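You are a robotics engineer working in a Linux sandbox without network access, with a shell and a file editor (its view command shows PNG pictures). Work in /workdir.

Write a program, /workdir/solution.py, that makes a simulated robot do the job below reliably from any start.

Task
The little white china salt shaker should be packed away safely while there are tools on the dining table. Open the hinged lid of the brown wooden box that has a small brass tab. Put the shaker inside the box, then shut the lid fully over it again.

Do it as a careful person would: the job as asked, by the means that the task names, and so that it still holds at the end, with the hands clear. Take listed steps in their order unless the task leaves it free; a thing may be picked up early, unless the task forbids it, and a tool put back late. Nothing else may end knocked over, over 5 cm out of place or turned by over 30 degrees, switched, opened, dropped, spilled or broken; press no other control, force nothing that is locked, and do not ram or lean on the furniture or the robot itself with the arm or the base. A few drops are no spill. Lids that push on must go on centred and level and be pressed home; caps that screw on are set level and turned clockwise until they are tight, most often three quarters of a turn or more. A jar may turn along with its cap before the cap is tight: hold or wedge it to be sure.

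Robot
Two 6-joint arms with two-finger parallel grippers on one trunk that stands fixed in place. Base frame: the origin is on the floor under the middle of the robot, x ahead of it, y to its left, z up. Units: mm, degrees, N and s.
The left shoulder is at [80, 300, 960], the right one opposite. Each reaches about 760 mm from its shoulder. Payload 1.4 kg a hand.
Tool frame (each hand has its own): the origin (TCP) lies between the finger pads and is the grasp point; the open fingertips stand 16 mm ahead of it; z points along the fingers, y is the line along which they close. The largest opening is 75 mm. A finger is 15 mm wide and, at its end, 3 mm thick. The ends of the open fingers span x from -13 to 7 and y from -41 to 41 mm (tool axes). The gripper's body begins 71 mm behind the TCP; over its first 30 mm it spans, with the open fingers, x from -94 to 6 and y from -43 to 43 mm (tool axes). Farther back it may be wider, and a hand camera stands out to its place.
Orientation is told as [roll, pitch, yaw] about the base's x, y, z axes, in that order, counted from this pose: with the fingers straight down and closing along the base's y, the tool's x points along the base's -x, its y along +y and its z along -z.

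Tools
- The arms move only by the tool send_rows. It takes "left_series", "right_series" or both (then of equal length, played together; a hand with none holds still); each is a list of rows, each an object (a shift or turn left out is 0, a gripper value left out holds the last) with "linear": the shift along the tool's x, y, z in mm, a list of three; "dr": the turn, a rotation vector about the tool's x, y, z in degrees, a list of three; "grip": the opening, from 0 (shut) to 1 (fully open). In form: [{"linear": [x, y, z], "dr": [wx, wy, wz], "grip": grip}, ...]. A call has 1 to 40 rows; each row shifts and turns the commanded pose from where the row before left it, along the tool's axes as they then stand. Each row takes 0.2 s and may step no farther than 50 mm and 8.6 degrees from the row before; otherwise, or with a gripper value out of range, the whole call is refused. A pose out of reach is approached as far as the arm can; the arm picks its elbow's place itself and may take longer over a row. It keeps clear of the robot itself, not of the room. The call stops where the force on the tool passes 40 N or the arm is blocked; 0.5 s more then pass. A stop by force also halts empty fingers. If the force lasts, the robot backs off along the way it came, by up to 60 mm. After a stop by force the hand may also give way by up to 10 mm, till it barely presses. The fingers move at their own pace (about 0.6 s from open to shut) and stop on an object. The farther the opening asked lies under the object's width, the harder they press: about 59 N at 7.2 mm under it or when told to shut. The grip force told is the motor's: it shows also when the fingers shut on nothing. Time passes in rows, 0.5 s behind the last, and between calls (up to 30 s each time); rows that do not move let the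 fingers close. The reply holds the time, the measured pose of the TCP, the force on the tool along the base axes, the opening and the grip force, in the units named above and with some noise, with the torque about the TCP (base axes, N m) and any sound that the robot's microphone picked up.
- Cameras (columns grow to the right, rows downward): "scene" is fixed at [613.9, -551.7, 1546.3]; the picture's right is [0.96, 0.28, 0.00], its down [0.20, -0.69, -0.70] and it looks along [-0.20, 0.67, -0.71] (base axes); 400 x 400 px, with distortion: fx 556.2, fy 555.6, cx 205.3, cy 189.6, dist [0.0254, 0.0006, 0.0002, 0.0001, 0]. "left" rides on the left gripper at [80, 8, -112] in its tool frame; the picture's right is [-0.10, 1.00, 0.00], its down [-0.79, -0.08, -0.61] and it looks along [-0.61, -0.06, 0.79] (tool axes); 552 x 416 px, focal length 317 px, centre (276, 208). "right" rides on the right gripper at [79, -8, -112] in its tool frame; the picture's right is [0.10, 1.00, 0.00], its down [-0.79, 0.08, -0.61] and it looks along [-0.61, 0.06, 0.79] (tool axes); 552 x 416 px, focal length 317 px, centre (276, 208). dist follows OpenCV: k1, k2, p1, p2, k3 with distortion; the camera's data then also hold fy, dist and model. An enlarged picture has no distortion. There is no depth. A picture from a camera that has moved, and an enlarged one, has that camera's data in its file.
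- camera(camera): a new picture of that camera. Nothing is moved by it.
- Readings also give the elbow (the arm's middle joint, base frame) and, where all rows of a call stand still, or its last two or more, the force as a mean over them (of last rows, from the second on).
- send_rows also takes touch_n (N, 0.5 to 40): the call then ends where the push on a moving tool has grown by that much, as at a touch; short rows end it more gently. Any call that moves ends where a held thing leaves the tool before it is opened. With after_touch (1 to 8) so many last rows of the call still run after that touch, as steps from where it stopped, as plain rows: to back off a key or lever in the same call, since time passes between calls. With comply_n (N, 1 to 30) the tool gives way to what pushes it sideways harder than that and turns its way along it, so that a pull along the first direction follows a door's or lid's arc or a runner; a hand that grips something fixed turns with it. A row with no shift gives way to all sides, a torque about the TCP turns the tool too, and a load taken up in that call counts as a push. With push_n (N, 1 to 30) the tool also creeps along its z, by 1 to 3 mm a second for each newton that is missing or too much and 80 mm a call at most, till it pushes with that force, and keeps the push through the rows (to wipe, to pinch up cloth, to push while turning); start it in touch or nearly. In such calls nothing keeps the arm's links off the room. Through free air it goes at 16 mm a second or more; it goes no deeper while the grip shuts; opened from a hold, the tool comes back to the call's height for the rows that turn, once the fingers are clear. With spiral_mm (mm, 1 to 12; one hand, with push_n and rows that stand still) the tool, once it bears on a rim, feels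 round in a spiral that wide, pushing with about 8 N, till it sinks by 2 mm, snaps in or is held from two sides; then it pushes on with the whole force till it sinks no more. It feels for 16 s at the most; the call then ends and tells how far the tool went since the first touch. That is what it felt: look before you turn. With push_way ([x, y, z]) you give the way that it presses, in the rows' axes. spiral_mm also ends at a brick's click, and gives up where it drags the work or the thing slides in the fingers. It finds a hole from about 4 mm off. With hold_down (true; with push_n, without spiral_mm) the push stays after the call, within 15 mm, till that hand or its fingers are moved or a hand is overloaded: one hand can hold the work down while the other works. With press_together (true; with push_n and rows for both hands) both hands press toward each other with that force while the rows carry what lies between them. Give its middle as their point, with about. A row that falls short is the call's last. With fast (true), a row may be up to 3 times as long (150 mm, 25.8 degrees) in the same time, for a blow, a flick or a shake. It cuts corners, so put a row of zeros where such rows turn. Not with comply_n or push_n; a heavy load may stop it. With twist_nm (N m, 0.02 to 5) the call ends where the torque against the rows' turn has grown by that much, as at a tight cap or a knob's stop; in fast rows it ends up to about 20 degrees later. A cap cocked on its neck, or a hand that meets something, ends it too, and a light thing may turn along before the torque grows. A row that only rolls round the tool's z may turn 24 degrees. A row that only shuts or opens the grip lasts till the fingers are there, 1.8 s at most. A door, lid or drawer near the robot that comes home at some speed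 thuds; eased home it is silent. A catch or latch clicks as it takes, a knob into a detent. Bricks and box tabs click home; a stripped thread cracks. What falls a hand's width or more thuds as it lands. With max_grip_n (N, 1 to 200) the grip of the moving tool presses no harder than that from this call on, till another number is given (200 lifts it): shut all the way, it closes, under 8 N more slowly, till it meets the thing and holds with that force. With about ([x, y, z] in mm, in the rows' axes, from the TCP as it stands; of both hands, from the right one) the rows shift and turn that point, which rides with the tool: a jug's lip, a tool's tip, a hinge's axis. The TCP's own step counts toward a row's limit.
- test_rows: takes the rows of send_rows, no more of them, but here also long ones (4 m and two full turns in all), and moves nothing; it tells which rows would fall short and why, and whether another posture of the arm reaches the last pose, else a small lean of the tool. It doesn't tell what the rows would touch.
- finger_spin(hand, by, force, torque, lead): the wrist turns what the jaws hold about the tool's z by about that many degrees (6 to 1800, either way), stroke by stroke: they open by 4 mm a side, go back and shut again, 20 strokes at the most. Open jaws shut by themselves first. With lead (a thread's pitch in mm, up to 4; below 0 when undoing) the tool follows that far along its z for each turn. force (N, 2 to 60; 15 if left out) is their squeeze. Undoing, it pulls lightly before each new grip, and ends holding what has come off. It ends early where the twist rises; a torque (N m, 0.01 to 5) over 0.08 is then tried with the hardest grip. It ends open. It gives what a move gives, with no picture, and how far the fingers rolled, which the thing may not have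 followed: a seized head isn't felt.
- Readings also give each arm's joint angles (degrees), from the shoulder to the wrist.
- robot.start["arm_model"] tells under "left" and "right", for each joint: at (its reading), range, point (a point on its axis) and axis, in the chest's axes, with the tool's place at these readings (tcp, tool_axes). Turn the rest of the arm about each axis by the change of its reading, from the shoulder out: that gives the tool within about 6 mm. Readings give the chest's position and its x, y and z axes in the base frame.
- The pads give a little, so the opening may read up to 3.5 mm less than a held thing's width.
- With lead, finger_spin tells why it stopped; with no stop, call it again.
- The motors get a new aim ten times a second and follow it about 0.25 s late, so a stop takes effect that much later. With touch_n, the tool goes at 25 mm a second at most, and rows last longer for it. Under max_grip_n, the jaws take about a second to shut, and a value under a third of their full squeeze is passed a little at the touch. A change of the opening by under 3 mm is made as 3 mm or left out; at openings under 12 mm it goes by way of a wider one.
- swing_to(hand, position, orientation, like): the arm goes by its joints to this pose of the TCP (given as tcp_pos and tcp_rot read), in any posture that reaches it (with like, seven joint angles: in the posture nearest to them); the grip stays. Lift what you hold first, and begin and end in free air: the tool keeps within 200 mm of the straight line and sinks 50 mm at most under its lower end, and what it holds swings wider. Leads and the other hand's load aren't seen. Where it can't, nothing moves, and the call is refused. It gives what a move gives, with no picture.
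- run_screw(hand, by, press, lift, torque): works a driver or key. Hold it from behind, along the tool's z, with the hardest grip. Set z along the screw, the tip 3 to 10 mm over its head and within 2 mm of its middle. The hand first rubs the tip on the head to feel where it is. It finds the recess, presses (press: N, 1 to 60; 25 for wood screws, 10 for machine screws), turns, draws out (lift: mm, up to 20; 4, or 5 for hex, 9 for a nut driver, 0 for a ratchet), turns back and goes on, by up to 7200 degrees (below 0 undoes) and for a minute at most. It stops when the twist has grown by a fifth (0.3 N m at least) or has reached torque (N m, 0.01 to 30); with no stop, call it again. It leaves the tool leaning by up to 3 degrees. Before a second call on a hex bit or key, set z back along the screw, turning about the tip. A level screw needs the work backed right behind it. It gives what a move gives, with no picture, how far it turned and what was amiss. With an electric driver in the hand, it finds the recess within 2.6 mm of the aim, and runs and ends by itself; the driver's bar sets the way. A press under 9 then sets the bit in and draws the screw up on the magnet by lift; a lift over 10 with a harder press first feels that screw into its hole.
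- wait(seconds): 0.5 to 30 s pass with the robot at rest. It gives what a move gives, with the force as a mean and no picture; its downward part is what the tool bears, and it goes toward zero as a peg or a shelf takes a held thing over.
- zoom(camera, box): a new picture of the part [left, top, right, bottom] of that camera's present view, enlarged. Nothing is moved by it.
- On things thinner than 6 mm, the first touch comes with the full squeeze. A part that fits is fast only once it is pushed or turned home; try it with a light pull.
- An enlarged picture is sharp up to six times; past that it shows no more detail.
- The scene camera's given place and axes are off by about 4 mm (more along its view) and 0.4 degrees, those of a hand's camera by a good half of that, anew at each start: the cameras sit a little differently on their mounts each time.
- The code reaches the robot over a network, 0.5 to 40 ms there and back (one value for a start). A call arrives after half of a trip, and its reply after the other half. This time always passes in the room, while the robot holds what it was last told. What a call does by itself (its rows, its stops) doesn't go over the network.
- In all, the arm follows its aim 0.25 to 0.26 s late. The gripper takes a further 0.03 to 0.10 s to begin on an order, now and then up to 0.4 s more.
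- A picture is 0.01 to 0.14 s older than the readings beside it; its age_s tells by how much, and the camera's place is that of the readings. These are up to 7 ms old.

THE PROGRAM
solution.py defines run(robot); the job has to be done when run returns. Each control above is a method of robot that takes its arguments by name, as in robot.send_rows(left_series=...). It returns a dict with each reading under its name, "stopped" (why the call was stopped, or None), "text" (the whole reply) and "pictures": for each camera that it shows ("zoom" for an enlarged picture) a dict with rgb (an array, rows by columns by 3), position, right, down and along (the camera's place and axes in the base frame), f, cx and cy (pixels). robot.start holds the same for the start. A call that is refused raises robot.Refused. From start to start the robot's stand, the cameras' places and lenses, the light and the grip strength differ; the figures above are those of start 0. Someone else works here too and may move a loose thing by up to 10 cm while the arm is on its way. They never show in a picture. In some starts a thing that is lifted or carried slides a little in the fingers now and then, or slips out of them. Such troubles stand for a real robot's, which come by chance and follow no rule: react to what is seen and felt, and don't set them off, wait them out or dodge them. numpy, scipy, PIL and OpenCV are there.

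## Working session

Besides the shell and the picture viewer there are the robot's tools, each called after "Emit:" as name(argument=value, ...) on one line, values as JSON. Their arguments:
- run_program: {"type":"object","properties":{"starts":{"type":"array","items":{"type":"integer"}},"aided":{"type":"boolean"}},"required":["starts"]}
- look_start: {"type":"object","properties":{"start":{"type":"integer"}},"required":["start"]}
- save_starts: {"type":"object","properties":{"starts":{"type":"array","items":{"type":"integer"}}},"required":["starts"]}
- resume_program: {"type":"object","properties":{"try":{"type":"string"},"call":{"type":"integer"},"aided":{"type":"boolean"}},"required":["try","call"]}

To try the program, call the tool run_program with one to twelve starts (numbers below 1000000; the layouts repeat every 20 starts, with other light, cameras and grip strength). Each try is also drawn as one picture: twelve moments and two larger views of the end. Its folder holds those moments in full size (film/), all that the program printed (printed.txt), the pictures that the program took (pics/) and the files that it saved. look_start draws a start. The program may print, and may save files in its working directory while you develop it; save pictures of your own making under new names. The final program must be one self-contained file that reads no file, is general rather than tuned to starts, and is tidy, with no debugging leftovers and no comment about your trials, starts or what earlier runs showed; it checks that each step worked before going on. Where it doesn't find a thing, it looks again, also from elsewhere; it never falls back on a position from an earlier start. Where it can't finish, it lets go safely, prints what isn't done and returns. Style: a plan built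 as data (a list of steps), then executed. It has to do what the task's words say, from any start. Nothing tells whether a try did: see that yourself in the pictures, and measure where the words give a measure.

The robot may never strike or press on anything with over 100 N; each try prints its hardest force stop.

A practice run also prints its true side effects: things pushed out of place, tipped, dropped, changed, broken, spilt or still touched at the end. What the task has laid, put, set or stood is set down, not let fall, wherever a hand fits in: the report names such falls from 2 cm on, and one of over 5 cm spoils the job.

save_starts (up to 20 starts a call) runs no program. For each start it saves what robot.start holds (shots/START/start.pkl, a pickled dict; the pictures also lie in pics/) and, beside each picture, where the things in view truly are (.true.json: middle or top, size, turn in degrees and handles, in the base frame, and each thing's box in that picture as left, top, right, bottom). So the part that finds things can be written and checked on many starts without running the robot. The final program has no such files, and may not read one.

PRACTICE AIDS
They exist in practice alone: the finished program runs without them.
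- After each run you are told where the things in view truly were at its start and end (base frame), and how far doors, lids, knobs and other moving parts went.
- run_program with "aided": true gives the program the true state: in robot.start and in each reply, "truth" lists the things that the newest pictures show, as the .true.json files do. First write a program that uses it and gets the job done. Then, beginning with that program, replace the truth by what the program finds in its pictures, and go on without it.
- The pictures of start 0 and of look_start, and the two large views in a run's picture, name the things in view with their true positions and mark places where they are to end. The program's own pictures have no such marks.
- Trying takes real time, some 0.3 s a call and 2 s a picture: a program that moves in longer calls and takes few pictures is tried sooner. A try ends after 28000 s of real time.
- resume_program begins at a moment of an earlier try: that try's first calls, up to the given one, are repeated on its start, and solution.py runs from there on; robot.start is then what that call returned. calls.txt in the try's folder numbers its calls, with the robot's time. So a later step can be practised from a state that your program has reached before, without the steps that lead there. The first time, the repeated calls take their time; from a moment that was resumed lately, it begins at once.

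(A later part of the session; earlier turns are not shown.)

View /workdir/dev/m.png

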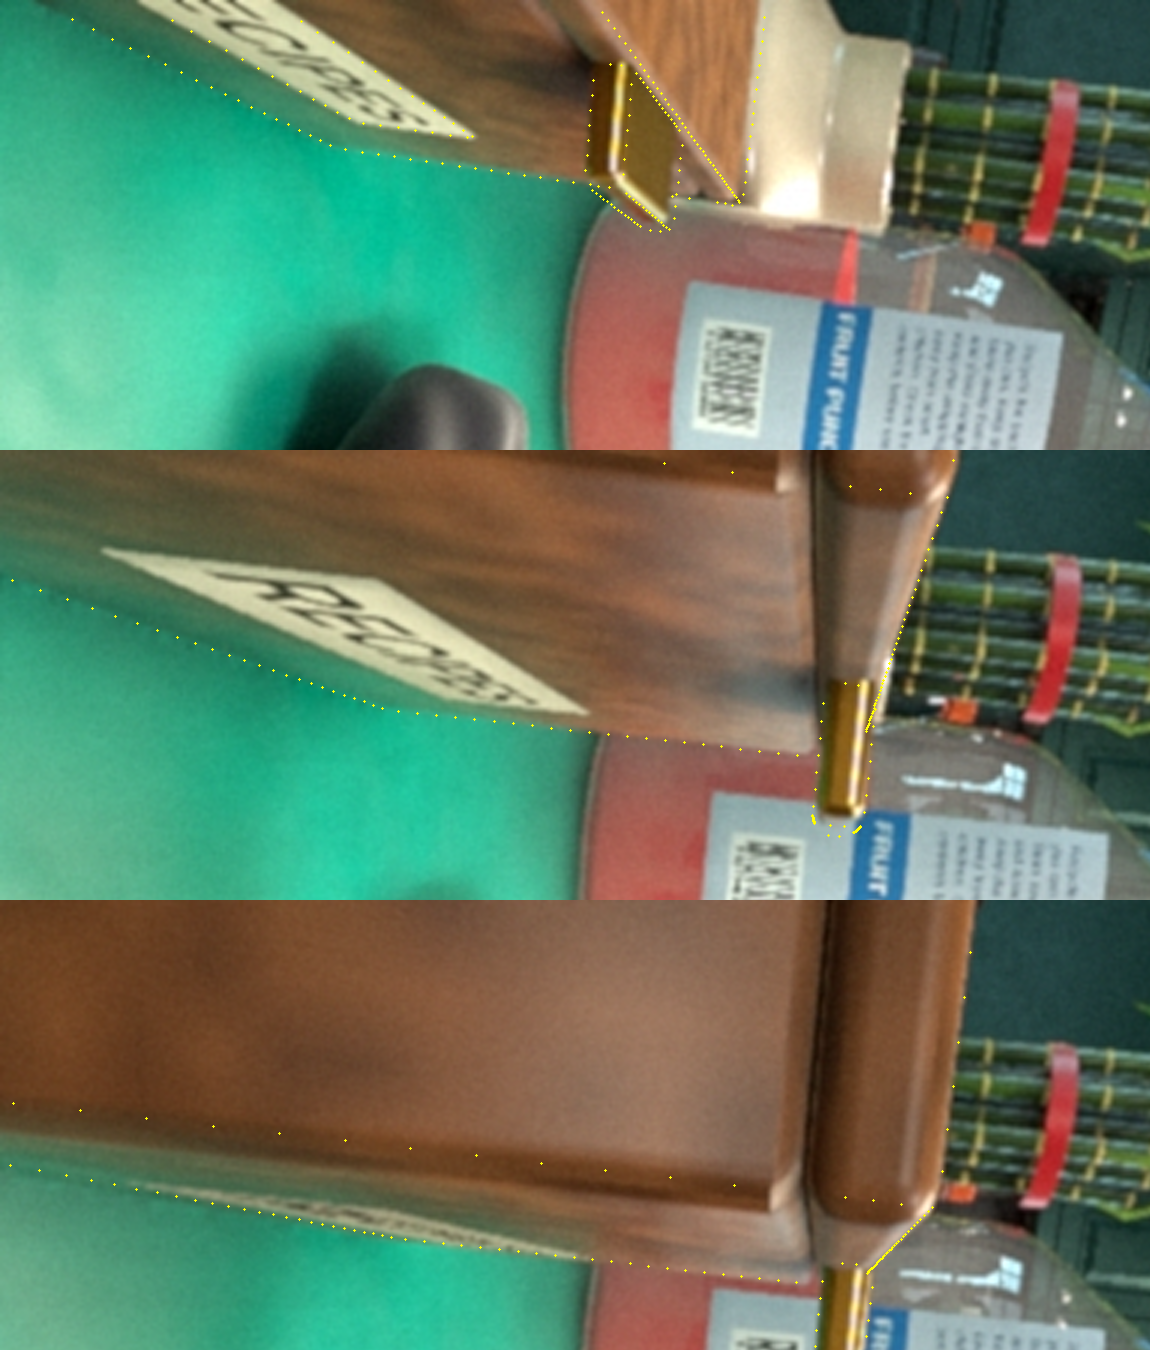

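```bash
cd /workdir && ls -la . parts dev && wc -l parts/*.py && cat dev/build.sh
```

```text
.:
total 96
drwxr-xr-x  8 agent agent  4096 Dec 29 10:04 .
drwxr-xr-x 22 root  root   4096 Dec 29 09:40 ..
drwxr-xr-x  3 agent agent  4096 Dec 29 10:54 dev
drwxr-xr-x  2 agent agent  4096 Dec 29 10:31 parts
drwxr-xr-x  2 agent agent  4096 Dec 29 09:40 pics
drwxr-xr-x 21 agent agent  4096 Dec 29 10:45 runs
drwxr-xr-x 22 agent agent  4096 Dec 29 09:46 shots
-rw-r--r--  1 agent agent 60890 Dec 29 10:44 solution.py
drwxr-xr-x  3 agent agent  4096 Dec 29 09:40 start0

dev:
total 6240
drwxr-xr-x 3 agent agent    4096 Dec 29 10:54 .
drwxr-xr-x 8 agent agent    4096 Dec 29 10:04 ..
-rw-r--r-- 1 agent agent    3679 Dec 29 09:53 base.py
-rwxr-xr-x 1 agent agent     335 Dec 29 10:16 build.sh
-rw-r--r-- 1 agent agent     601 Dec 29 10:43 cal_box.py
-rw-r--r-- 1 agent agent     731 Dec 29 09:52 cam.py
-rw-r--r-- 1 agent agent     683 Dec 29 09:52 chair.py
-rw-r--r-- 1 agent agent     576 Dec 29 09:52 chair2.py
-rw-r--r-- 1 agent agent     851 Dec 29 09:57 colstat.py
-rw-r--r-- 1 agent agent     817 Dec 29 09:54 e1.py
-rw-r--r-- 1 agent agent     902 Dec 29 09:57 e1a.py
-rw-r--r-- 1 agent agent    2220 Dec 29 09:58 e2.py
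-rw-r--r-- 1 agent agent     902 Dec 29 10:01 e2a.py
-rw-r--r-- 1 agent agent    1825 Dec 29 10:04 e2b.py
-rw-r--r-- 1 agent agent     880 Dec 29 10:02 e2c.py
-rw-r--r-- 1 agent agent     803 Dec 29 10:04 e2d.py
-rw-r--r-- 1 agent agent     573 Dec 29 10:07 e2e.py
-rw-r--r-- 1 agent agent    1533 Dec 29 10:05 e2f.py
-rw-r--r-- 1 agent agent   39911 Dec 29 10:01 e2res.pkl
-rw-r--r-- 1 agent agent   39758 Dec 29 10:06 e2res2.pkl
-rw-r--r-- 1 agent agent    2257 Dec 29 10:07 e3.py
-rw-r--r-- 1 agent agent     468 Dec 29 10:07 e3a.py
-rw-r--r-- 1 agent agent     788 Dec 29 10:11 e4.py
-rw-r--r-- 1 agent agent     838 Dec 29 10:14 e4a.py
-rw-r--r-- 1 agent agent    1864 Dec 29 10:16 e5.py
-rw-r--r-- 1 agent agent    1205 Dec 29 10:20 e6.py
-rw-r--r-- 1 agent agent     568 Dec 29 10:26 e7.py
-rw-r--r-- 1 agent agent     442 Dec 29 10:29 find_test.py
-rw-r--r-- 1 agent agent     993 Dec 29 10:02 fing.py
-rw-r--r-- 1 agent agent    1498 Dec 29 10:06 fing2.py
-rw-r--r-- 1 agent agent    5249 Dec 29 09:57 fit0.py
-rw-r--r-- 1 agent agent     647 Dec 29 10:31 fits.py
-rw-r--r-- 1 agent agent    1508 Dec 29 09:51 kin.py
-rw-r--r-- 1 agent agent    1077 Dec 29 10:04 lib.py
-rw-r--r-- 1 agent agent 1290543 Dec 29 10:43 m.png
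-rw-r--r-- 1 agent agent    2035 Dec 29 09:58 mkviews.py
-rw-r--r-- 1 agent agent     503 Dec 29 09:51 mont.py
-rw-r--r-- 1 agent agent    1322 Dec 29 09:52 ortho.py
-rw-r--r-- 1 agent agent 2449435 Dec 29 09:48 ov0.png
-rw-r--r-- 1 agent agent 2367519 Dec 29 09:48 ov1.png
-rw-r--r-- 1 agent agent    1052 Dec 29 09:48 overview.py
-rw-r--r-- 1 agent agent     722 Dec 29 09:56 ovl.py
drwxr-xr-x 2 agent agent    4096 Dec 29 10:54 parts_012
-rw-r--r-- 1 agent agent     913 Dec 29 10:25 plan_test.py
-rw-r--r-- 1 agent agent     756 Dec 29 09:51 reach.py
-rw-r--r-- 1 agent agent    1284 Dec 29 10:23 shk.py
-rw-r--r-- 1 agent agent    1249 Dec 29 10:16 spy.py
-rw-r--r-- 1 agent agent     740 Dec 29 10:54 summ.py
-rw-r--r-- 1 agent agent    2548 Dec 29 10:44 trace.py
-rw-r--r-- 1 agent agent    1053 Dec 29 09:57 z1.py

parts:
total 84
drwxr-xr-x 2 agent agent  4096 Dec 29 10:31 .
drwxr-xr-x 8 agent agent  4096 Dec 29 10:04 ..
-rw-r--r-- 1 agent agent  4075 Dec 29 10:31 10_geometry.py
-rw-r--r-- 1 agent agent  9275 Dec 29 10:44 20_shapes.py
-rw-r--r-- 1 agent agent  9872 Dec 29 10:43 30_vision.py
-rw-r--r-- 1 agent agent  4685 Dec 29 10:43 40_belief.py
-rw-r--r-- 1 agent agent  3516 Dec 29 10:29 45_search.py
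-rw-r--r-- 1 agent agent  5512 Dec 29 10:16 50_arm.py
-rw-r--r-- 1 agent agent  6289 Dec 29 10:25 60_planning.py
-rw-r--r-- 1 agent agent 12512 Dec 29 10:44 70_job.py
-rw-r--r-- 1 agent agent  1343 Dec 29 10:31 80_plan.py
  116 parts/10_geometry.py
  179 parts/20_shapes.py
  176 parts/30_vision.py
  121 parts/40_belief.py
   67 parts/45_search.py
  112 parts/50_arm.py
  124 parts/60_planning.py
  283 parts/70_job.py
   34 parts/80_plan.py
 1212 total
#!/bin/bash
# build.sh [extra files]: concatenates parts (and dev extras) into solution.py
cd /workdir
python3 - "$@" <<'P'
import sys,glob
fs=sorted(glob.glob('parts/*.py'))+sys.argv[1:]
open('solution.py','w').write('\n\n\n'.join(open(f).read().strip('\n') for f in fs)+'\n')
P
python3 -c "exec(open('/workdir/solution.py').read())"
```

```bash
cd /workdir && cat parts/00* parts/10_geometry.py parts/20_shapes.py 2>/dev/null
```

```text
import collections
import functools
import itertools

import cv2
import numpy as np
from scipy.spatial.transform import Rotation

# ---------------------------------------------------------------- geometry

FINGERS_DOWN = np.diag([-1.0, 1.0, -1.0])
UP = np.array([0.0, 0.0, 1.0])


def rot(vector):
    """Rotation matrix of a rotation vector in degrees."""
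    return cv2.Rodrigues(np.radians(np.asarray(vector, float)))[0]


def rotvec(matrix):
    return Rotation.from_matrix(matrix).as_rotvec(degrees=True)


def pose(matrix=np.eye(3), place=(0, 0, 0)):
    out = np.eye(4)
    out[:3, :3], out[:3, 3] = matrix, place
    return out


def inv(frame):
    return pose(frame[:3, :3].T, -frame[:3, :3].T @ frame[:3, 3])


def apply(frame, points):
    return np.asarray(points, float) @ frame[:3, :3].T + frame[:3, 3]


def shifted(frame, by):
    """The same frame moved along the base axes."""
    return pose(frame[:3, :3], frame[:3, 3] + by)


def unit(vectors):
    return vectors / (np.linalg.norm(vectors, axis=-1, keepdims=True) + 1e-12)


def difference(a, b):
    """Shift (mm) and turn (degrees), in base axes, that lead from frame a to frame b."""
    return np.r_[b[:3, 3] - a[:3, 3], rotvec(b[:3, :3] @ a[:3, :3].T)]


def between(a, b, share):
    step = difference(a, b) * share
    return pose(rot(step[3:]) @ a[:3, :3], a[:3, 3] + step[:3])


def steps_between(a, b, pace):
    """How many steps lead from frame a to frame b, each of at most pace mm and a sixth as many degrees."""
    step = difference(a, b)
    return max(1, int(np.ceil(max(np.linalg.norm(step[:3]), 6 * np.linalg.norm(step[3:])) / pace)))


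def aimed(heading, tilt, roll=0.0):
    """Tool axes with the fingers tilted up from straight down toward a heading."""
    return rot([0, 0, heading]) @ rot([0, -tilt, 0]) @ FINGERS_DOWN @ rot([0, 0, roll])


def grid(*axes):
    return np.stack(np.meshgrid(*axes, indexing="ij"), -1).reshape(-1, len(axes)).astype(float)


class Chain:
    """Kinematics of one arm."""

    JOINTS = [0, 1, 3, 4, 5, 6]
    STRETCHED_ELBOW = 22.0

    def __init__(self, start, side):
        model = start["arm_model"][side]
        chest = pose(np.array(start["chest axes"]).T, start["chest position"])
        self.home = np.array(model["at"])[self.JOINTS]
        self.limits = np.array(model["range"])[self.JOINTS] + [1.0, -1.0]
        self.limits[2, 0] = self.STRETCHED_ELBOW
        self.points = apply(chest, np.array(model["point"])[self.JOINTS])
        self.axes = unit(np.array(model["axis"])[self.JOINTS] @ chest[:3, :3].T)
        axes = Rotation.from_matrix(np.array(model["tool_axes"]).T).as_matrix()
        self.tool = chest @ pose(axes, model["tcp"])

    def links(self, angles):
        frames = [np.eye(4)]
        for point, axis, turn in zip(self.points, self.axes, angles - self.home):
            matrix = rot(axis * turn)
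            frames.append(frames[-1] @ pose(matrix, point - matrix @ point))
        return np.array(frames[1:])

    def forward(self, angles):
        return self.links(angles)[-1] @ self.tool

    def solve(self, goal, angles, errors=0.0, free=False):
        """Joint readings for a tool pose, given their errors, and by how much (mm) they miss it."""
        weight = np.array([1, 1, 1, 4, 4, 4])
        low, high = (angles - 1, angles + 1) if free else self.limits.T
        for _ in range(25):
            links = self.links(angles + errors)
            tool = links[-1] @ self.tool
            miss = difference(tool, goal) * weight
            if np.linalg.norm(miss) < 0.02:
                break
            axes = np.einsum("nij,nj->ni", links[:, :3, :3], self.axes)
            points = np.einsum("nij,nj->ni", links[:, :3, :3], self.points) + links[:, :3, 3]
            jacobian = np.c_[np.radians(np.cross(axes, tool[:3, 3] - points)), axes].T * weight[:, None]
            step = np.linalg.solve(jacobian.T @ jacobian + 0.02 * np.eye(6), jacobian.T @ miss)
            angles = np.clip(angles + step * min(1, 25 / np.abs(step).max()), low, high)
        return angles, np.linalg.norm(miss)


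# ---------------------------------------------------------------- shapes

TABLE_HEIGHT = 750.0

# The box's frame: origin under its middle, x along the hinge, the tab toward -y.
BODY = np.array([[-75, -50, 0], [75, 50, 90.0]])
HOLLOW = np.array([[-71, -46, 5.5], [71, 46, 90.0]])
LID = np.array([[-75, -50, 91], [75, 50, 99.2]])
TAB = np.array([[-16, -66.3, 92.5], [16, -50, 98]])
LABEL = np.array([[-42, -50.3, 24], [42, -50.3, 49.5]])
HINGE = np.array([0, 50, 99.0])
LID_OPEN = 100.0
ROUNDING = 1.5
EDGE_NOISE = 2.5


def lid_frame(angle):
    """Carries the shut lid to this opening angle, in the box's frame."""
    matrix = rot([-angle, 0, 0])
    return pose(matrix, HINGE - matrix @ HINGE)


def walls():
    blocks = []
    for axis, end in ((0, 0), (0, 1), (1, 0), (1, 1), (2, 0)):
        block = BODY.copy()
        block[1 - end, axis] = HOLLOW[end, axis]
        blocks.append(block)
    return blocks


def block_edges(block, rounding, step=4.0):
    """Rows of (point on the rounding's axis, one face normal, the other, piece of edge) along a block's edges."""
    inner, axes, rows = block + [[rounding], [-rounding]], np.eye(3), []
    for k in range(3):
        i, j, length = (k + 1) % 3, (k + 2) % 3, np.ptp(inner[:, k])
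        count = int(np.ceil(length / step))
        for a, b, share in grid([0, 1], [0, 1], (np.arange(count) + 0.5) / max(count, 1)):
            point = np.zeros(3)
            point[[i, j, k]] = inner[int(a), i], inner[int(b), j], inner[0, k] + share * length
            rows.append([point, axes[i] * (2 * a - 1), axes[j] * (2 * b - 1), axes[k] * length / count])
    return np.array(rows)


def blocked(eye, points, blocks):
    """Which points are hidden from the eye by any of these blocks."""
    blocks = np.array(blocks) + [[0.9], [-0.9]]
    crossing = (blocks[:, :, None] - eye) / (points - eye + 1e-9)
    enter, leave = crossing.min(1).max(2), crossing.max(1).min(2)
    return ((enter < leave) & (enter < 1) & (leave > 0)).any(0)


def edge_contour(edges, eye, rounding):
    """Where rounded edges show from the eye: points, directions, outward normals and weights."""
    centre, first, second, along = edges.transpose(1, 0, 2)
    sight, corner = eye - centre, (first + second) / 2 ** 0.5
    facing = 1 * ((sight * first).sum(1) > rounding) + ((sight * second).sum(1) > rounding)
    rim = unit(np.cross(along, sight))
    rim *= np.sign((rim * corner).sum(1))[:, None]
    outward = np.where(facing[:, None] == 1, rim, corner)
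    return centre + rounding * outward, along, outward, np.array([0, 1, 0.15])[facing]


WALLS = walls()
BODY_EDGES = block_edges(BODY, ROUNDING)
LID_EDGES = np.vstack([block_edges(LID, ROUNDING, 2.5), block_edges(TAB, ROUNDING, 2)])
LABEL_EDGES = block_edges(LABEL, 0)
LABEL_EDGES = LABEL_EDGES[LABEL_EDGES[:, 1:3, 1].sum(1) < 0]
MOUTH_EDGES = block_edges(HOLLOW, 0)
MOUTH_EDGES = MOUTH_EDGES[MOUTH_EDGES[:, 1:3, 2].sum(1) > 0] * [[1, 1, 1], [-1, -1, 1], [-1, -1, 1], [1, 1, 1]]


def behind_box(eye, points, angle):
    """Which points (box frame) the box or its lid hides from the eye."""
    to_lid = inv(lid_frame(angle))
    return blocked(eye, points, WALLS) | blocked(apply(to_lid, eye), apply(to_lid, points), [LID, TAB])


def box_outline(box, angle):
    """Outline of the box, given its frame in the camera's frame and its lid's angle."""
    eye, lid = inv(box)[:3, 3], lid_frame(angle)
    points, along, outward, weight = edge_contour(LID_EDGES, apply(inv(lid), eye), ROUNDING)
    seam = (LID_EDGES[:, 0, 2] < LID[:, 2].mean()) & (LID_EDGES[:, 0, 1] > LID[0, 1]) & (LID_EDGES[:, 1:3, 2].sum(1) < 0)
    parts = [(apply(lid, points), along @ lid[:3, :3].T, outward @ lid[:3, :3].T, weight * ~(seam & (angle < 8)))]
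    points, along, outward, weight = edge_contour(BODY_EDGES, eye, ROUNDING)
    top = BODY_EDGES[:, 1:3, 2].sum(1) > 0
    # Seen at a slant, the varnish mirrors the tablecloth and the edges near the foot fade.
    squareness = (BODY_EDGES[:, 1:3] * unit(eye - points)[:, None]).sum(2).max(1)
    weight *= np.where(points[:, 2] < 5, 0.1 + 0.9 * ramp(squareness, 0.15, 0.45), 1)
    parts.append((points, along, outward, np.where(top, (weight > 0) * 0.5 * (angle > 8), weight)))
    points, along, outward, weight = edge_contour(MOUTH_EDGES, eye, 0)
    parts.append((points, along, outward, (weight > 0) * 0.5 * (angle > 8)))
    points, first, second, along = LABEL_EDGES.transpose(1, 0, 2)
    facing = unit(eye - LABEL.mean(0))[1] < -0.08
    parts.append((points, along, (first + second) * [1, 0, 1], np.full(len(points), 1.0 * facing)))
    points, along, outward, weight = map(np.concatenate, zip(*parts))
    weight *= ~behind_box(eye, points, angle)
    pale = np.arange(len(points)) >= len(points) - len(LABEL_EDGES)
    return Outline(apply(box, points), along @ box[:3, :3].T, outward @ box[:3, :3].T, weight, pale)


# The shaker's frame: origin under its foot, z up its axis. Its profile is a list of (radius, height).
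SHAKER = np.array([[0, 0], [18, 0], [18.9, 2], [20, 51.3], [14, 61.7], [14.7, 62.2], [14.7, 72], [13.3, 74.6], [11, 75],
                   [0, 75]])
SHAKER_HULL = np.array([[r * np.cos(a), r * np.sin(a), z] for a in np.arange(12) * np.pi / 6
                        for r, z in ((19, 0), (19.3, 17), (19.7, 34), (20, 51), (15, 63), (15, 75))])


def shaker_outline(shaker, box, angle):
    """Outline of the shaker where the box doesn't hide it, given both frames in the camera's frame."""
    eye = inv(shaker)[:3, 3]
    distance, bearing = np.hypot(*eye[:2]), np.arctan2(eye[1], eye[0])
    normals = unit(np.diff(SHAKER, axis=0))[:, ::-1] * [1, -1]
    limits = (SHAKER[:-1, 0] - normals[:, 1] * (eye[2] - SHAKER[:-1, 1]) / (normals[:, 0] + 1e-9)) / distance
    rows = []
    for k, (a, b) in enumerate(zip(SHAKER, SHAKER[1:])):
        count = int((b[1] - a[1]) / 2.2)
        for side, share in grid([-1, 1], (np.arange(count) + 0.5) / max(count, 1)):
            turn = side * np.arccos(np.clip(limits[k], -1, 1))
            rows.append([*(a + share * (b - a)), turn, 0, *(b - a) / count, *normals[k], abs(limits[k]) < 1])
        for turn in np.radians(np.arange(5, 360, 10)) if k else ():
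            rim = (np.cos(turn) > limits[k - 1]) != (np.cos(turn) > limits[k])
            rows.append([*a, turn, np.radians(10) * a[0], 0, 0, *unit(normals[k - 1] + normals[k]), 0.7 * rim])
    radius, height, turn, around, *slope, out, up, weight = np.array(rows).T
    radial = np.c_[np.cos(bearing + turn), np.sin(bearing + turn), 0 * turn]
    points = radius[:, None] * radial + height[:, None] * UP
    along = around[:, None] * np.cross(UP, radial) + slope[0][:, None] * radial + slope[1][:, None] * UP
    probes = points + np.arange(2, 50, 4)[:, None, None] * unit(eye - points)
    inside = np.hypot(probes[..., 0], probes[..., 1]) < np.interp(probes[..., 2], *SHAKER.T[::-1]) - 1.2
    outward = out[:, None] * radial + up[:, None] * UP
    hidden = inside.any(0) | behind_box(inv(box)[:3, 3], apply(inv(box) @ shaker, points), angle)
    turned = shaker[:3, :3].T
    return Outline(apply(shaker, points), along @ turned, outward @ turned, weight * ~hidden, height < 56)


def hand_parts(opening):
    """Convex pieces of the hand that its camera sees, in the tool's frame."""
    parts = [grid([7, -94], [-55, 55], [-57, -100])]
    for side in (-1, 1):
        inner = opening / 2
        tip = grid([7, -13], [inner, inner + 4], [17])
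        base = grid([7, -90], [inner, inner + 33], [-62])
        parts.append(np.vstack([tip, base]) * [1, side, 1])
    return parts


def hand_cloud(opening):
    """Points on the fingers, the gripper's body and its camera, in the tool's frame."""
    depth = np.arange(-16, 76, 4.0)
    thick = np.interp(depth, [-16, 8, 27, 48], [3, 6.5, 13, 19.5])
    back = np.interp(depth, [-16, -9, 8, 42, 60], [-6, -12, -25, -58, -92])
    parts = [np.c_[7 + share * (back - 7), side * (opening / 2 + outer * thick), -depth]
             for share, side, outer in grid([0, 0.3, 1], [-1, 1], [0, 1])]
    parts.append(grid([6, -94], np.linspace(-43, 43, 9), [-72, -82, -92]))
    parts.append(grid([-14, -74], [-25, 0, 25], np.arange(-105, -280, -15)))
    parts.append(grid(np.arange(-10, 80, 5), [-12, 12], [-117, -129]))
    parts.append(grid([70, 87, 104], [-20, 0, 20], [-105, -122, -139]))
    return np.vstack(parts)


FINGER_PROFILE = np.array([[-23.5, 0, -8], [-11, 0, 8.9], [-5, 0, 14.9], [6, 0, 14.8], [6, 2.9, 13.3], [6, 6.4, -8],
                           [6, 13.1, -27]])


def finger_outline(tool, opening):
    """Outline of the two fingertips, given the tool's frame in the camera's frame."""
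    points, along, outward = [], [], []
    for side in (-1, 1):
        corners = (FINGER_PROFILE + [0, opening / 2, 0]) * [1, side, 1]
        middle = np.array([-5, side * (opening / 2 + 3), -15])
        for a, b, count in zip(corners, corners[1:], (8, 4, 4, 2, 8, 6)):
            line = a + (b - a) * ((np.arange(count) + 0.5) / count)[:, None]
            points.append(line)
            along.append(np.tile((b - a) / count, (count, 1)))
            outward.append(unit(line - middle))
    points, along, outward = map(np.concatenate, (points, along, outward))
    return Outline(apply(tool, points), along @ tool[:3, :3].T, outward @ tool[:3, :3].T, 1.5)
```

```bash
cd /workdir && cat parts/30_vision.py parts/40_belief.py parts/45_search.py parts/50_arm.py
```

```text
# ---------------------------------------------------------------- pictures

def sample(image, pixels):
    """Bilinear look-up at an array of (column, row) places."""
    flat = np.float32(pixels).reshape(-1, 2)
    padded = np.vstack([flat, np.zeros((1024 - len(flat) % 1024, 2), np.float32)]).reshape(-1, 1024, 2)
    values = cv2.remap(image, padded, None, cv2.INTER_LINEAR, borderMode=cv2.BORDER_REPLICATE)
    return values.reshape((-1,) + image.shape[2:])[:len(flat)].reshape(pixels.shape[:-1] + image.shape[2:])


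def ramp(values, zero, one):
    return np.clip((values - zero) / (one - zero), 0, 1)


class View:
    """An undistorted picture, its camera and its colour classes."""

    def __init__(self, picture):
        self.f = picture["f"]
        self.centre = np.array([picture["cx"], picture["cy"]]) - 0.5
        self.rgb = picture["rgb"]
        if picture.get("dist") is not None:
            ideal = np.array([[self.f, 0, self.centre[0]], [0, self.f, self.centre[1]], [0, 0, 1]])
            lens = ideal.copy()
            lens[1, 1] = picture.get("fy", self.f)
            self.rgb = cv2.undistort(self.rgb, lens, np.array(picture["dist"], float), None, ideal)
        axes = np.c_[picture["right"], picture["down"], picture["along"]]
        self.camera = pose(Rotation.from_matrix(axes).as_matrix(), picture["position"])
        self.log = cv2.GaussianBlur(np.log(np.float32(self.rgb) + 20), (0, 0), 0.8)
        red, green, blue = cv2.split(self.log)
        self.cloth = ramp(green - red, 0.25, 0.5) * ramp(green, 3.7, 4.0)
        self.wood = ramp(red - green, -0.15, 0.05) * ramp(red - green, 0.75, 0.6) * ramp(green - blue, 0.05, 0.15)
        self.pale = (ramp(np.abs(red - green + 0.03), 0.4, 0.25) * ramp(np.abs(green - blue - 0.05), 0.35, 0.22)
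                     * ramp(green, 4.4, 4.7))
        self.free = np.zeros(red.shape, np.float32)
        self.free[3:-3, 3:-3] = 1
        self.ridges = None

    def pixels(self, points):
        """Where points given in the camera's frame show."""
        return self.centre + self.f * points[..., :2] / np.maximum(points[..., 2:], 1.0)

    def rays(self, pixels):
        return np.concatenate([(pixels - self.centre) / self.f, np.ones(pixels.shape[:-1] + (1,))], -1)

    def hide(self, points, margin=4):
        """Rules out what the convex hull of these points (camera frame) covers."""
        hull = cv2.convexHull(np.int32(np.round(self.pixels(points))))
        cv2.fillConvexPoly(self.free, hull, 0)
        cv2.polylines(self.free, [hull], True, 0, 2 * margin)

    def edge_near(self, pixels, normals):
        """How much of an edge across these normals lies within a few pixels, from 0 to 1."""
        if self.ridges is None:
            smooth = cv2.GaussianBlur(self.log, (0, 0), 1.0)
            across, down = cv2.Sobel(smooth, -1, 1, 0) / 8, cv2.Sobel(smooth, -1, 0, 1) / 8
            slopes = [np.linalg.norm(across * np.float32(np.cos(a)) + down * np.float32(np.sin(a)), axis=2)
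                      for a in np.arange(8) * np.pi / 8]
            sharp = [ramp(slopes[k] - 1.5 * slopes[(k + 4) % 8], 0.01, 0.06) for k in range(8)]
            self.ridges = np.array([cv2.GaussianBlur(cv2.dilate(s, np.ones((3, 3))), (0, 0), 2) for s in sharp])
        way = np.int32(np.round(np.arctan2(normals[..., 1], normals[..., 0]) * 8 / np.pi)) % 8
        column = np.clip(np.int32(pixels[..., 0] + 0.5), 0, self.free.shape[1] - 1)
        row = np.clip(np.int32(pixels[..., 1] + 0.5), 0, self.free.shape[0] - 1)
        return self.ridges[way, row, column]


class Outline:
    """Points on the edges that a model should show, in the camera's frame.

    along is the piece of edge that each point stands for; pale marks the edges of white parts.
    """

    def __init__(self, points, along, outward, weight, pale=False):
        self.points, self.along, self.outward = points, along, outward
        self.weight = weight * np.ones(len(points))
        self.pale = pale * np.ones(len(points))

    def drawn(self, view):
        """Pixels, outward normals and weights; a point weighs by the length of edge in sight that it stands for."""
        pixels = view.pixels(self.points)
        tangent = view.pixels(self.points + self.along) - pixels
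        normals = unit(tangent[:, ::-1] * [1, -1])
        outward = view.pixels(self.points + self.outward) - pixels
        normals *= np.where((normals * outward).sum(1) < 0, -1, 1)[:, None]
        seen = (sample(view.free, pixels) > 0.99) & (self.points[:, 2] > 25)
        return pixels, normals, self.weight * seen * np.minimum(np.linalg.norm(tangent, axis=1) / 4, 3)

    def grain(self, view):
        """The pixels by which an edge may miss its point though the model fits."""
        return np.clip(0.4 * view.f / np.maximum(self.points[:, 2], 25), 1, 2.5)


def edge_offsets(view, pixels, normals, pale, reach):
    """Distance along each normal to the most likely edge, and how clear that edge is."""
    steps = np.arange(-reach.max() - 1.5, reach.max() + 1.6, 0.5)
    sideways = np.array([-3, -1.5, 0, 1.5, 3])[:, None] * (normals[:, ::-1] * [1, -1])[:, None, None]
    line = pixels[:, None] + steps[:, None] * normals[:, None]
    colours = sample(view.log, line[:, :, None] + sideways).mean(2)
    change = colours[:, :-4] - colours[:, 4:]
    steps, line = steps[2:-2], line[:, 2:-2]
    strength = np.linalg.norm(change, axis=2)
    allowed = (change.sum(2) * pale[:, None] >= 0) * (1 - sample(view.cloth, line - 2.5 * normals[:, None]))
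    allowed *= np.abs(steps) <= reach[:, None]
    before, here, after = strength[:, :-2], strength[:, 1:-1], strength[:, 2:]
    clear = (here >= before) * (here > after) * ramp(here, 0.05, 0.3) * allowed[:, 1:-1]
    best = (clear * np.exp(-(steps[1:-1] / reach[:, None]) ** 2)).argmax(1)
    at = np.arange(len(best)), best
    fine = 0.25 * (before[at] - after[at]) / np.minimum(before[at] - 2 * here[at] + after[at], -1e-6)
    return steps[1:-1][best] + np.clip(fine, -0.5, 0.5), clear[at]


def pixel_slopes(view, outline_at, state):
    """How the outline's pixels move with each number of the state."""
    here, *nudged = [view.pixels(outline_at(state + step).points) for step in 0.01 * np.eye(len(state) + 1, len(state), -1)]
    return (np.stack(nudged, -1) - here[..., None]) / 0.01


def rough_fits(view, outline_at, mean, cover, count=3, draws=1000):
    """A few distinct states, drawn from the belief, whose outlines lie near edges of the right colours."""
    outline, spread, random = outline_at(mean), np.linalg.cholesky(cover), np.random.default_rng(0)
    pixels, normals, weight = outline.drawn(view)
    picks = np.searchsorted(np.cumsum(weight), (np.arange(120) + 0.5) / 120 * weight.sum())
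    motion, normals = pixel_slopes(view, outline_at, mean)[picks] @ spread, normals[picks]
    wooden, gap = (outline.weight[picks] > 0.5) & (outline.pale[picks] == 0), 4 * normals
    guesses = random.standard_normal((draws, len(mean))) * np.linspace(0, 2, draws)[:, None] ** 0.5
    for jitter in (0.45, 0.25, 0.12, 0):
        moved = pixels[picks] + np.tensordot(guesses, motion, (1, 2))
        spilt = sample(view.cloth, moved - gap)
        border = sample(view.cloth, moved + gap) + sample(view.wood, moved - gap) - sample(view.wood, moved + gap)
        merit = view.edge_near(moved, normals) * (1 - spilt) - 0.5 * spilt + 0.3 * wooden * border
        score = (merit * sample(view.free, moved)).mean(1) - 0.002 * (guesses ** 2).sum(1)
        if jitter:
            kept = guesses[np.argsort(-score)[:draws // 20]]
            tries = np.repeat(kept, 19, 0)
            guesses = np.vstack([kept, tries + jitter * random.standard_normal(tries.shape)])
    for _ in range(count):
        best = score.argmax()
        score[np.abs(((moved - moved[best]) * normals).sum(2)).mean(1) < 2] = -np.inf
        yield mean + spread @ guesses[best]


def fit_outline(view, outline_at, mean, cover):
    """Updates a Gaussian belief so that the model's outline lies on the picture's edges.

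    Returns the new mean and covariance and the share of the outline that was found (NaN if none is in sight).
    """
    expected = outline_at(mean).drawn(view)[2].sum()
    if expected < 12:
        return mean, cover, np.nan
    stiffness, results = np.linalg.inv(cover), [(-1, mean, cover, 0.0)]
    for state in rough_fits(view, outline_at, mean, cover):
        for turn, reach in enumerate((10, 8, 6, 4, 3, 2.5, 2.5)):
            outline = outline_at(state)
            pixels, normals, weight = outline.drawn(view)
            if turn % 3 == 0:
                motion = pixel_slopes(view, outline_at, state)
            use = np.flatnonzero(weight)
            if not len(use):
                break
            weight, grain = weight[use], outline.grain(view)[use]
            offset, clear = edge_offsets(view, pixels[use], normals[use], outline.pale[use], np.maximum(reach, 2.5 * grain))
            jacobian = np.einsum("ni,nik->nk", normals[use], motion[use])
            step = np.zeros(len(state))
            for _ in range(5):
                left = offset - jacobian @ step
                trust = weight * clear / (1 + (left / np.maximum(1.2 * grain, reach / 3)) ** 2) ** 2
                trust /= (EDGE_NOISE * grain) ** 2
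                information = stiffness + jacobian.T @ (trust[:, None] * jacobian)
                step = np.linalg.solve(information, jacobian.T @ (trust * offset) + stiffness @ (mean - state))
            state = state + step
        else:
            found = weight @ (ramp(clear, 0, 0.4) * ramp(np.abs(left) / grain, 2, 0.7))
            share = found / max(weight.sum(), 0.6 * expected)
            surprise = (state - mean) @ stiffness @ (state - mean)
            results.append((share - 0.002 * surprise, state, np.linalg.inv(information), share))
    return max(results, key=lambda result: result[0])[1:]
# ---------------------------------------------------------------- belief

JOINT_ERROR = np.array([1.2, 2.5, 2.5, 3.0, 2.0, 1.5])
TOOL_ERROR = np.array([2.5, 2.5, 2.5, 0.5, 0.5, 0.5])
SCENE_ERROR = np.array([5, 5, 7, 0.5, 0.5, 0.5])
PICTURE_ERROR = np.array([0.4, 0.4, 0.4, 0.1, 0.1, 0.1, 0.1])


def nudge(values):
    """A frame from a shift and a rotation vector."""
    return pose(rot(values[3:6]), values[:3])


class Belief:
    """One Gaussian over the errors of the arms and cameras and the places of the things."""

    SPREADS = {"left joints": JOINT_ERROR, "left tool": TOOL_ERROR, "right joints": JOINT_ERROR,
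               "right tool": TOOL_ERROR, "scene": SCENE_ERROR,
               "table": [30], "box": [1, 1, 1], "lid": [1], "shaker": [1] * 6}

    def __init__(self):
        ends = np.cumsum([len(spread) for spread in self.SPREADS.values()])
        self.at = {name: np.arange(end - len(self.SPREADS[name]), end) for name, end in zip(self.SPREADS, ends)}
        self.mean = np.zeros(ends[-1])
        self.mean[self.at["table"]] = TABLE_HEIGHT
        self.cover = np.diag(np.concatenate(list(self.SPREADS.values())) ** 2)
        self.posture = np.eye(3)

    def __getitem__(self, name):
        return self.mean[self.at[name]]

    def __setitem__(self, name, values):
        self.mean[self.at[name]] = values

    def copy(self):
        other = Belief()
        other.adopt(self)
        return other

    def adopt(self, other):
        self.mean, self.cover, self.posture = other.mean.copy(), other.cover.copy(), other.posture

    def fade(self, name, kept, spread):
        """Keeps this share of what is known of a part and adds fresh doubt."""
        at = self.at[name]
        self.cover[at] *= kept
        self.cover[:, at] *= kept
        self.cover[at, at] += np.square(spread)

    def reset(self, name, values, spread):
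        self[name] = values
        self.fade(name, 0, spread)

    def loosen(self, name, spread):
        self.fade(name, 1, spread)

    @property
    def table(self):
        return self["table"][0]

    @property
    def lid(self):
        return self["lid"][0]

    def box(self):
        x, y, yaw = self["box"]
        return pose(rot([0, 0, yaw]), [x, y, self.table])

    def shaker(self):
        values = self["shaker"]
        return pose(rot(values[3:]) @ self.posture, values[:3] + self.table * UP)

    def put_shaker(self, frame, spread):
        self.posture = frame[:3, :3]
        self.reset("shaker", [*(frame[:3, 3] - self.table * UP), 0, 0, 0], spread)

    def slopes(self, function):
        """How a function of the belief changes with each of its numbers."""
        here, other, columns = function(self), self.copy(), []
        for step in 0.01 * np.eye(len(self.mean)):
            other.mean = self.mean + step
            columns.append((function(other) - here) / 0.01)
        return np.array(columns).T

    def pin(self, name, camera):
        """Ties a thing's place on the table to its line of sight, however the camera and the table's height err."""
        sight = apply(inv(camera(self)), [*self[name][:2], self.table])

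        def crossing(belief):
            frame = camera(belief)
            ray = frame[:3, :3] @ sight
            return (frame[:3, 3] + ray * (belief.table - frame[2, 3]) / ray[2])[:2]

        mix = np.eye(len(self.mean))
        mix[self.at[name][:2]] += self.slopes(crossing)
        self.cover = mix @ self.cover @ mix.T

    def observe(self, view, camera, thing, outline):
        """Returns the belief after fitting a thing's outline in a view, and the share of it that was found.

        camera and thing give their frames for a belief; outline takes the thing's frame
        in the camera's frame and the lid's angle.
        """
        seen = inv(camera(self)) @ thing(self)

        def measure(belief):
            offset = inv(seen) @ inv(camera(belief)) @ thing(belief)
            return np.r_[difference(np.eye(4), offset), belief.lid]

        prior, slopes, after = measure(self), self.slopes(measure), self.copy()
        doubt = slopes @ self.cover @ slopes.T + np.diag(PICTURE_ERROR ** 2)
        found, left, share = fit_outline(view, lambda s: outline(seen @ nudge(s), s[6]), prior, doubt)
        gain = self.cover @ slopes.T @ np.linalg.inv(doubt)
        after.mean = self.mean + gain @ (found - prior)
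        for _ in range(2):
            bend = measure(after) - prior - slopes @ (after.mean - self.mean)
            after.mean = self.mean + gain @ (found - prior - bend)
        after.cover = self.cover - gain @ (doubt - left) @ gain.T
        after.cover = (after.cover + after.cover.T) / 2
        return after, share

# ---------------------------------------------------------------- searching

SEARCH_AREA = grid(np.arange(250, 1000, 4), np.arange(-550, 550, 4))


def shown_mean(view, camera, image, points):
    """Mean of an image over the last axis of points (base frame), and the share of them that is in sight."""
    local = apply(inv(camera), points)
    pixels = view.pixels(local)
    seen = sample(view.free, pixels) * (local[..., 2] > 30)
    return (sample(image, pixels) * seen).sum(-1) / (seen.sum(-1) + 1e-6), seen.mean(-1)


def best_apart(places, scores, count, apart):
    """Indices of the best scores above 0 whose places lie apart."""
    scores, picks = scores.copy(), []
    while len(picks) < count and len(scores) and scores.max() > 0:
        picks.append(scores.argmax())
        scores[np.linalg.norm(places - places[picks[-1]], axis=1) < apart] = 0
    return picks


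def box_candidates(view, camera, table):
    """Likely (x, y, yaw) of the box: brown all through, with tablecloth round its foot."""
    places = SEARCH_AREA[(SEARCH_AREA % 12 < 4).all(1)]
    places = np.c_[places, np.full(len(places), table)]
    brown, seen = shown_mean(view, camera, view.wood, places[:, None] + grid([-25, 25], [-25, 25], [30, 70]))
    places = places[(brown > 0.6) & (seen > 0.4)]
    if not len(places):
        return []
    inside = grid([-68, -25, 25, 68], [-43, 0, 43], [8, 50, 88])
    ring = np.vstack([grid([-88, 88], [-40, -13, 13, 40], [0]), grid([-65, -33, 0, 33, 65], [-63, 63], [0])])
    sides = np.round(ring / [88, 63, 1] * 0.51)
    rows = []
    for yaw in range(-90, 90, 10):
        turn = rot([0, 0, yaw]).T
        brown, seen = shown_mean(view, camera, view.wood, places[:, None] + inside @ turn)
        green = shown_mean(view, camera, view.cloth, places[:, None] + inside @ turn)[0]
        points = places[:, None] + ring @ turn
        facing = ((camera[:3, 3] - points) * (sides @ turn)).sum(2) > 0
        cloth, shown = shown_mean(view, camera, view.cloth, points[:, :, None])
        around = (cloth * shown * facing).sum(1) / ((shown * facing).sum(1) + 1)
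        rows.append(np.c_[places[:, :2], np.full(len(places), yaw), brown - 2 * green + around + 0.3 * seen - 1.2])
    rows = np.vstack(rows)
    return rows[best_apart(rows[:, :3] * [1, 1, 1.5], rows[:, 3], 3, 45), :3]


def shaker_candidates(view, camera, table):
    """Likely feet of the standing shaker: a pale upright band of its size, with edges down both sides."""
    feet = np.c_[SEARCH_AREA, np.full(len(SEARCH_AREA), table)]
    pale, seen = shown_mean(view, camera, view.pale, feet[:, None] + grid([0], [0], [15, 30, 45]))
    feet = feet[(pale > 0.4) & (seen > 0.3)]
    if not len(feet):
        return []
    toward = unit((camera[:3, 3] - feet) * [1, 1, 0])
    axes = np.stack([toward, np.cross(UP, toward), 0 * toward + UP], 1)

    def mean_at(image, *spans):
        return shown_mean(view, camera, image, feet[:, None] + grid(*spans) @ axes)

    pale, seen = mean_at(view.pale, [10], [-13, 0, 13], [6, 16, 26, 36, 46])
    beside = [mean_at(view.pale, [0], [side], [5, 15, 25, 35, 45])[0] for side in (-25, 25)]
    before = mean_at(view.pale, [27], [-10, 0, 10], [0])[0]
    above = mean_at(view.pale, [0], [-20, 20], [66, 74])[0] + mean_at(view.pale, [-10], [-10, 10], [84, 94])[0]
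    cloth = mean_at(view.cloth, [8, 22], [-27, 27], [0])[0]
    scores = pale - 0.5 * (beside[0] + beside[1]) - 0.3 * (before + above) + 0.3 * (cloth + seen) - 0.5
    return feet[best_apart(feet, scores, 3, 25)]
# ---------------------------------------------------------------- arms

FULL_OPENING = 75.0
JOINT_LEAD = np.array([0.15, 0.45, 0.45, 0.35, 0.25, 0.28])
JOINT_SLACK = np.array([0.45, 1.0, 0.9, 0.8, 0.7, 0.65])


class Arm:
    """Moves one hand by its believed true pose and takes pictures with its camera."""

    def __init__(self, robot, side, belief):
        self.robot, self.side, self.belief = robot, side, belief
        self.chain = Chain(robot.start, side)
        self.angles = self.commanded = self.chain.home
        self.settled = True
        self.take(robot.start)
        self.told_mount = inv(self.chain.forward(self.angles)) @ View(robot.start["pictures"][side]).camera
        self.mount = self.told_mount

    def take(self, reply):
        """Takes over the readings of a reply."""
        def reading(name):
            return np.array(reply[f"{self.side}_{name}"], float)

        axes = Rotation.from_euler("xyz", reading("tcp_rot"), degrees=True).as_matrix() @ FINGERS_DOWN
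        before = self.chain.forward(self.angles)
        read = pose(axes, reading("tcp_pos"))
        self.angles = self.chain.solve(read, reading("joint angles")[Chain.JOINTS], free=True)[0]
        self.commanded = self.angles + np.clip(self.commanded - self.angles, -JOINT_SLACK, JOINT_SLACK)
        self.opening, self.force = float(reading("gripper_width")), reading("force")
        kept = np.exp(-np.linalg.norm(difference(before, read) * [1, 1, 1, 3, 3, 3]) / 400)
        self.belief[f"{self.side} tool"] *= kept
        self.belief.fade(f"{self.side} tool", kept, TOOL_ERROR * np.sqrt(1 - kept ** 2))

    def tool(self, belief=None):
        """Where the tool truly is."""
        belief = belief or self.belief
        return self.chain.forward(self.angles + belief[f"{self.side} joints"]) @ nudge(belief[f"{self.side} tool"])

    def camera(self, belief=None):
        return self.tool(belief) @ self.mount

    def angles_for(self, goal, near=None):
        """The joint readings that put the tool truly at this pose, and by how much they miss it."""
        return self.chain.solve(goal @ inv(nudge(self.belief[f"{self.side} tool"])),
                                self.angles if near is None else near, self.belief[f"{self.side} joints"])

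    def play(self, goals, pace, opening=None, **limits):
        """Passes through true poses, leading each joint by its friction. False if the arm was stopped."""
        start, angles, aims = self.tool(), self.angles, [self.commanded]
        slack = self.commanded - self.angles
        for goal in goals:
            count = steps_between(start, goal, pace)
            for share in np.arange(1, count + 1) / count:
                before, angles = angles, self.angles_for(between(start, goal, share), angles)[0]
                way, moving = np.sign(angles - before), ramp(np.abs(angles - before), 0.02, 0.12)
                slack = slack + moving * (way * np.maximum(JOINT_LEAD, way * slack) - slack)
                aims.append(angles + slack)
            start = goal
        rows, frames = [], [self.chain.forward(aim) for aim in aims]
        for a, b in zip(frames, frames[1:]):
            count = steps_between(a, b, 45)
            for k in range(count):
                step = difference(np.eye(4), inv(between(a, b, k / count)) @ between(a, b, (k + 1) / count))
                rows.append({"linear": step[:3].tolist(), "dr": step[3:].tolist()})
        if opening is not None:
            rows[0]["grip"] = opening / FULL_OPENING
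        self.settled = False
        for first in range(0, len(rows), 40):
            reply = self.robot.send_rows(**{f"{self.side}_series": rows[first:first + 40]}, **limits)
            if reply["stopped"] or first + 40 >= len(rows):
                break
        self.commanded = aims[-1]
        self.take(reply)
        if reply["stopped"]:
            self.commanded = self.angles
        return not reply["stopped"]

    def move(self, *goals, pace=30, within=None, opening=None, **limits):
        """Goes through these poses and, if asked, corrects until the last is met within so many mm."""
        free = self.play(goals, pace, opening, **limits)
        for _ in range(4 if within else 0):
            if not free or np.linalg.norm(difference(self.tool(), goals[-1]) * [1, 1, 1, 1.5, 1.5, 1.5]) < within:
                break
            free = self.play(goals[-1:], 4, **limits)
        return free

    def grip(self, opening, **limits):
        self.take(self.robot.send_rows(**{f"{self.side}_series": [{"grip": opening / FULL_OPENING}]}, **limits))

    def look(self):
        """A picture from the hand's camera, taken at rest, with the hand itself ruled out."""
        if not self.settled:
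            self.take(self.robot.wait(seconds=0.8))
            self.settled = True
        view = View(self.robot.camera(camera=self.side)["pictures"][self.side])
        for part in hand_parts(self.opening):
            view.hide(apply(inv(self.mount), part))
        return view

    def calibrate(self):
        """Finds the camera's place on the hand from the fingertips in its picture."""
        view = self.look()
        view.free[3:-3, 3:-3] = 1
        view.cloth[:] = 0
        doubt = np.diag([3, 3, 3, 0.3, 0.3, 0.3]) ** 2
        fix, _, share = fit_outline(
            view, lambda s: finger_outline(inv(self.told_mount @ nudge(s)), self.opening), np.zeros(6), doubt)
        if share > 0.6:
            self.mount = self.told_mount @ nudge(fix)
        return share > 0.6
```

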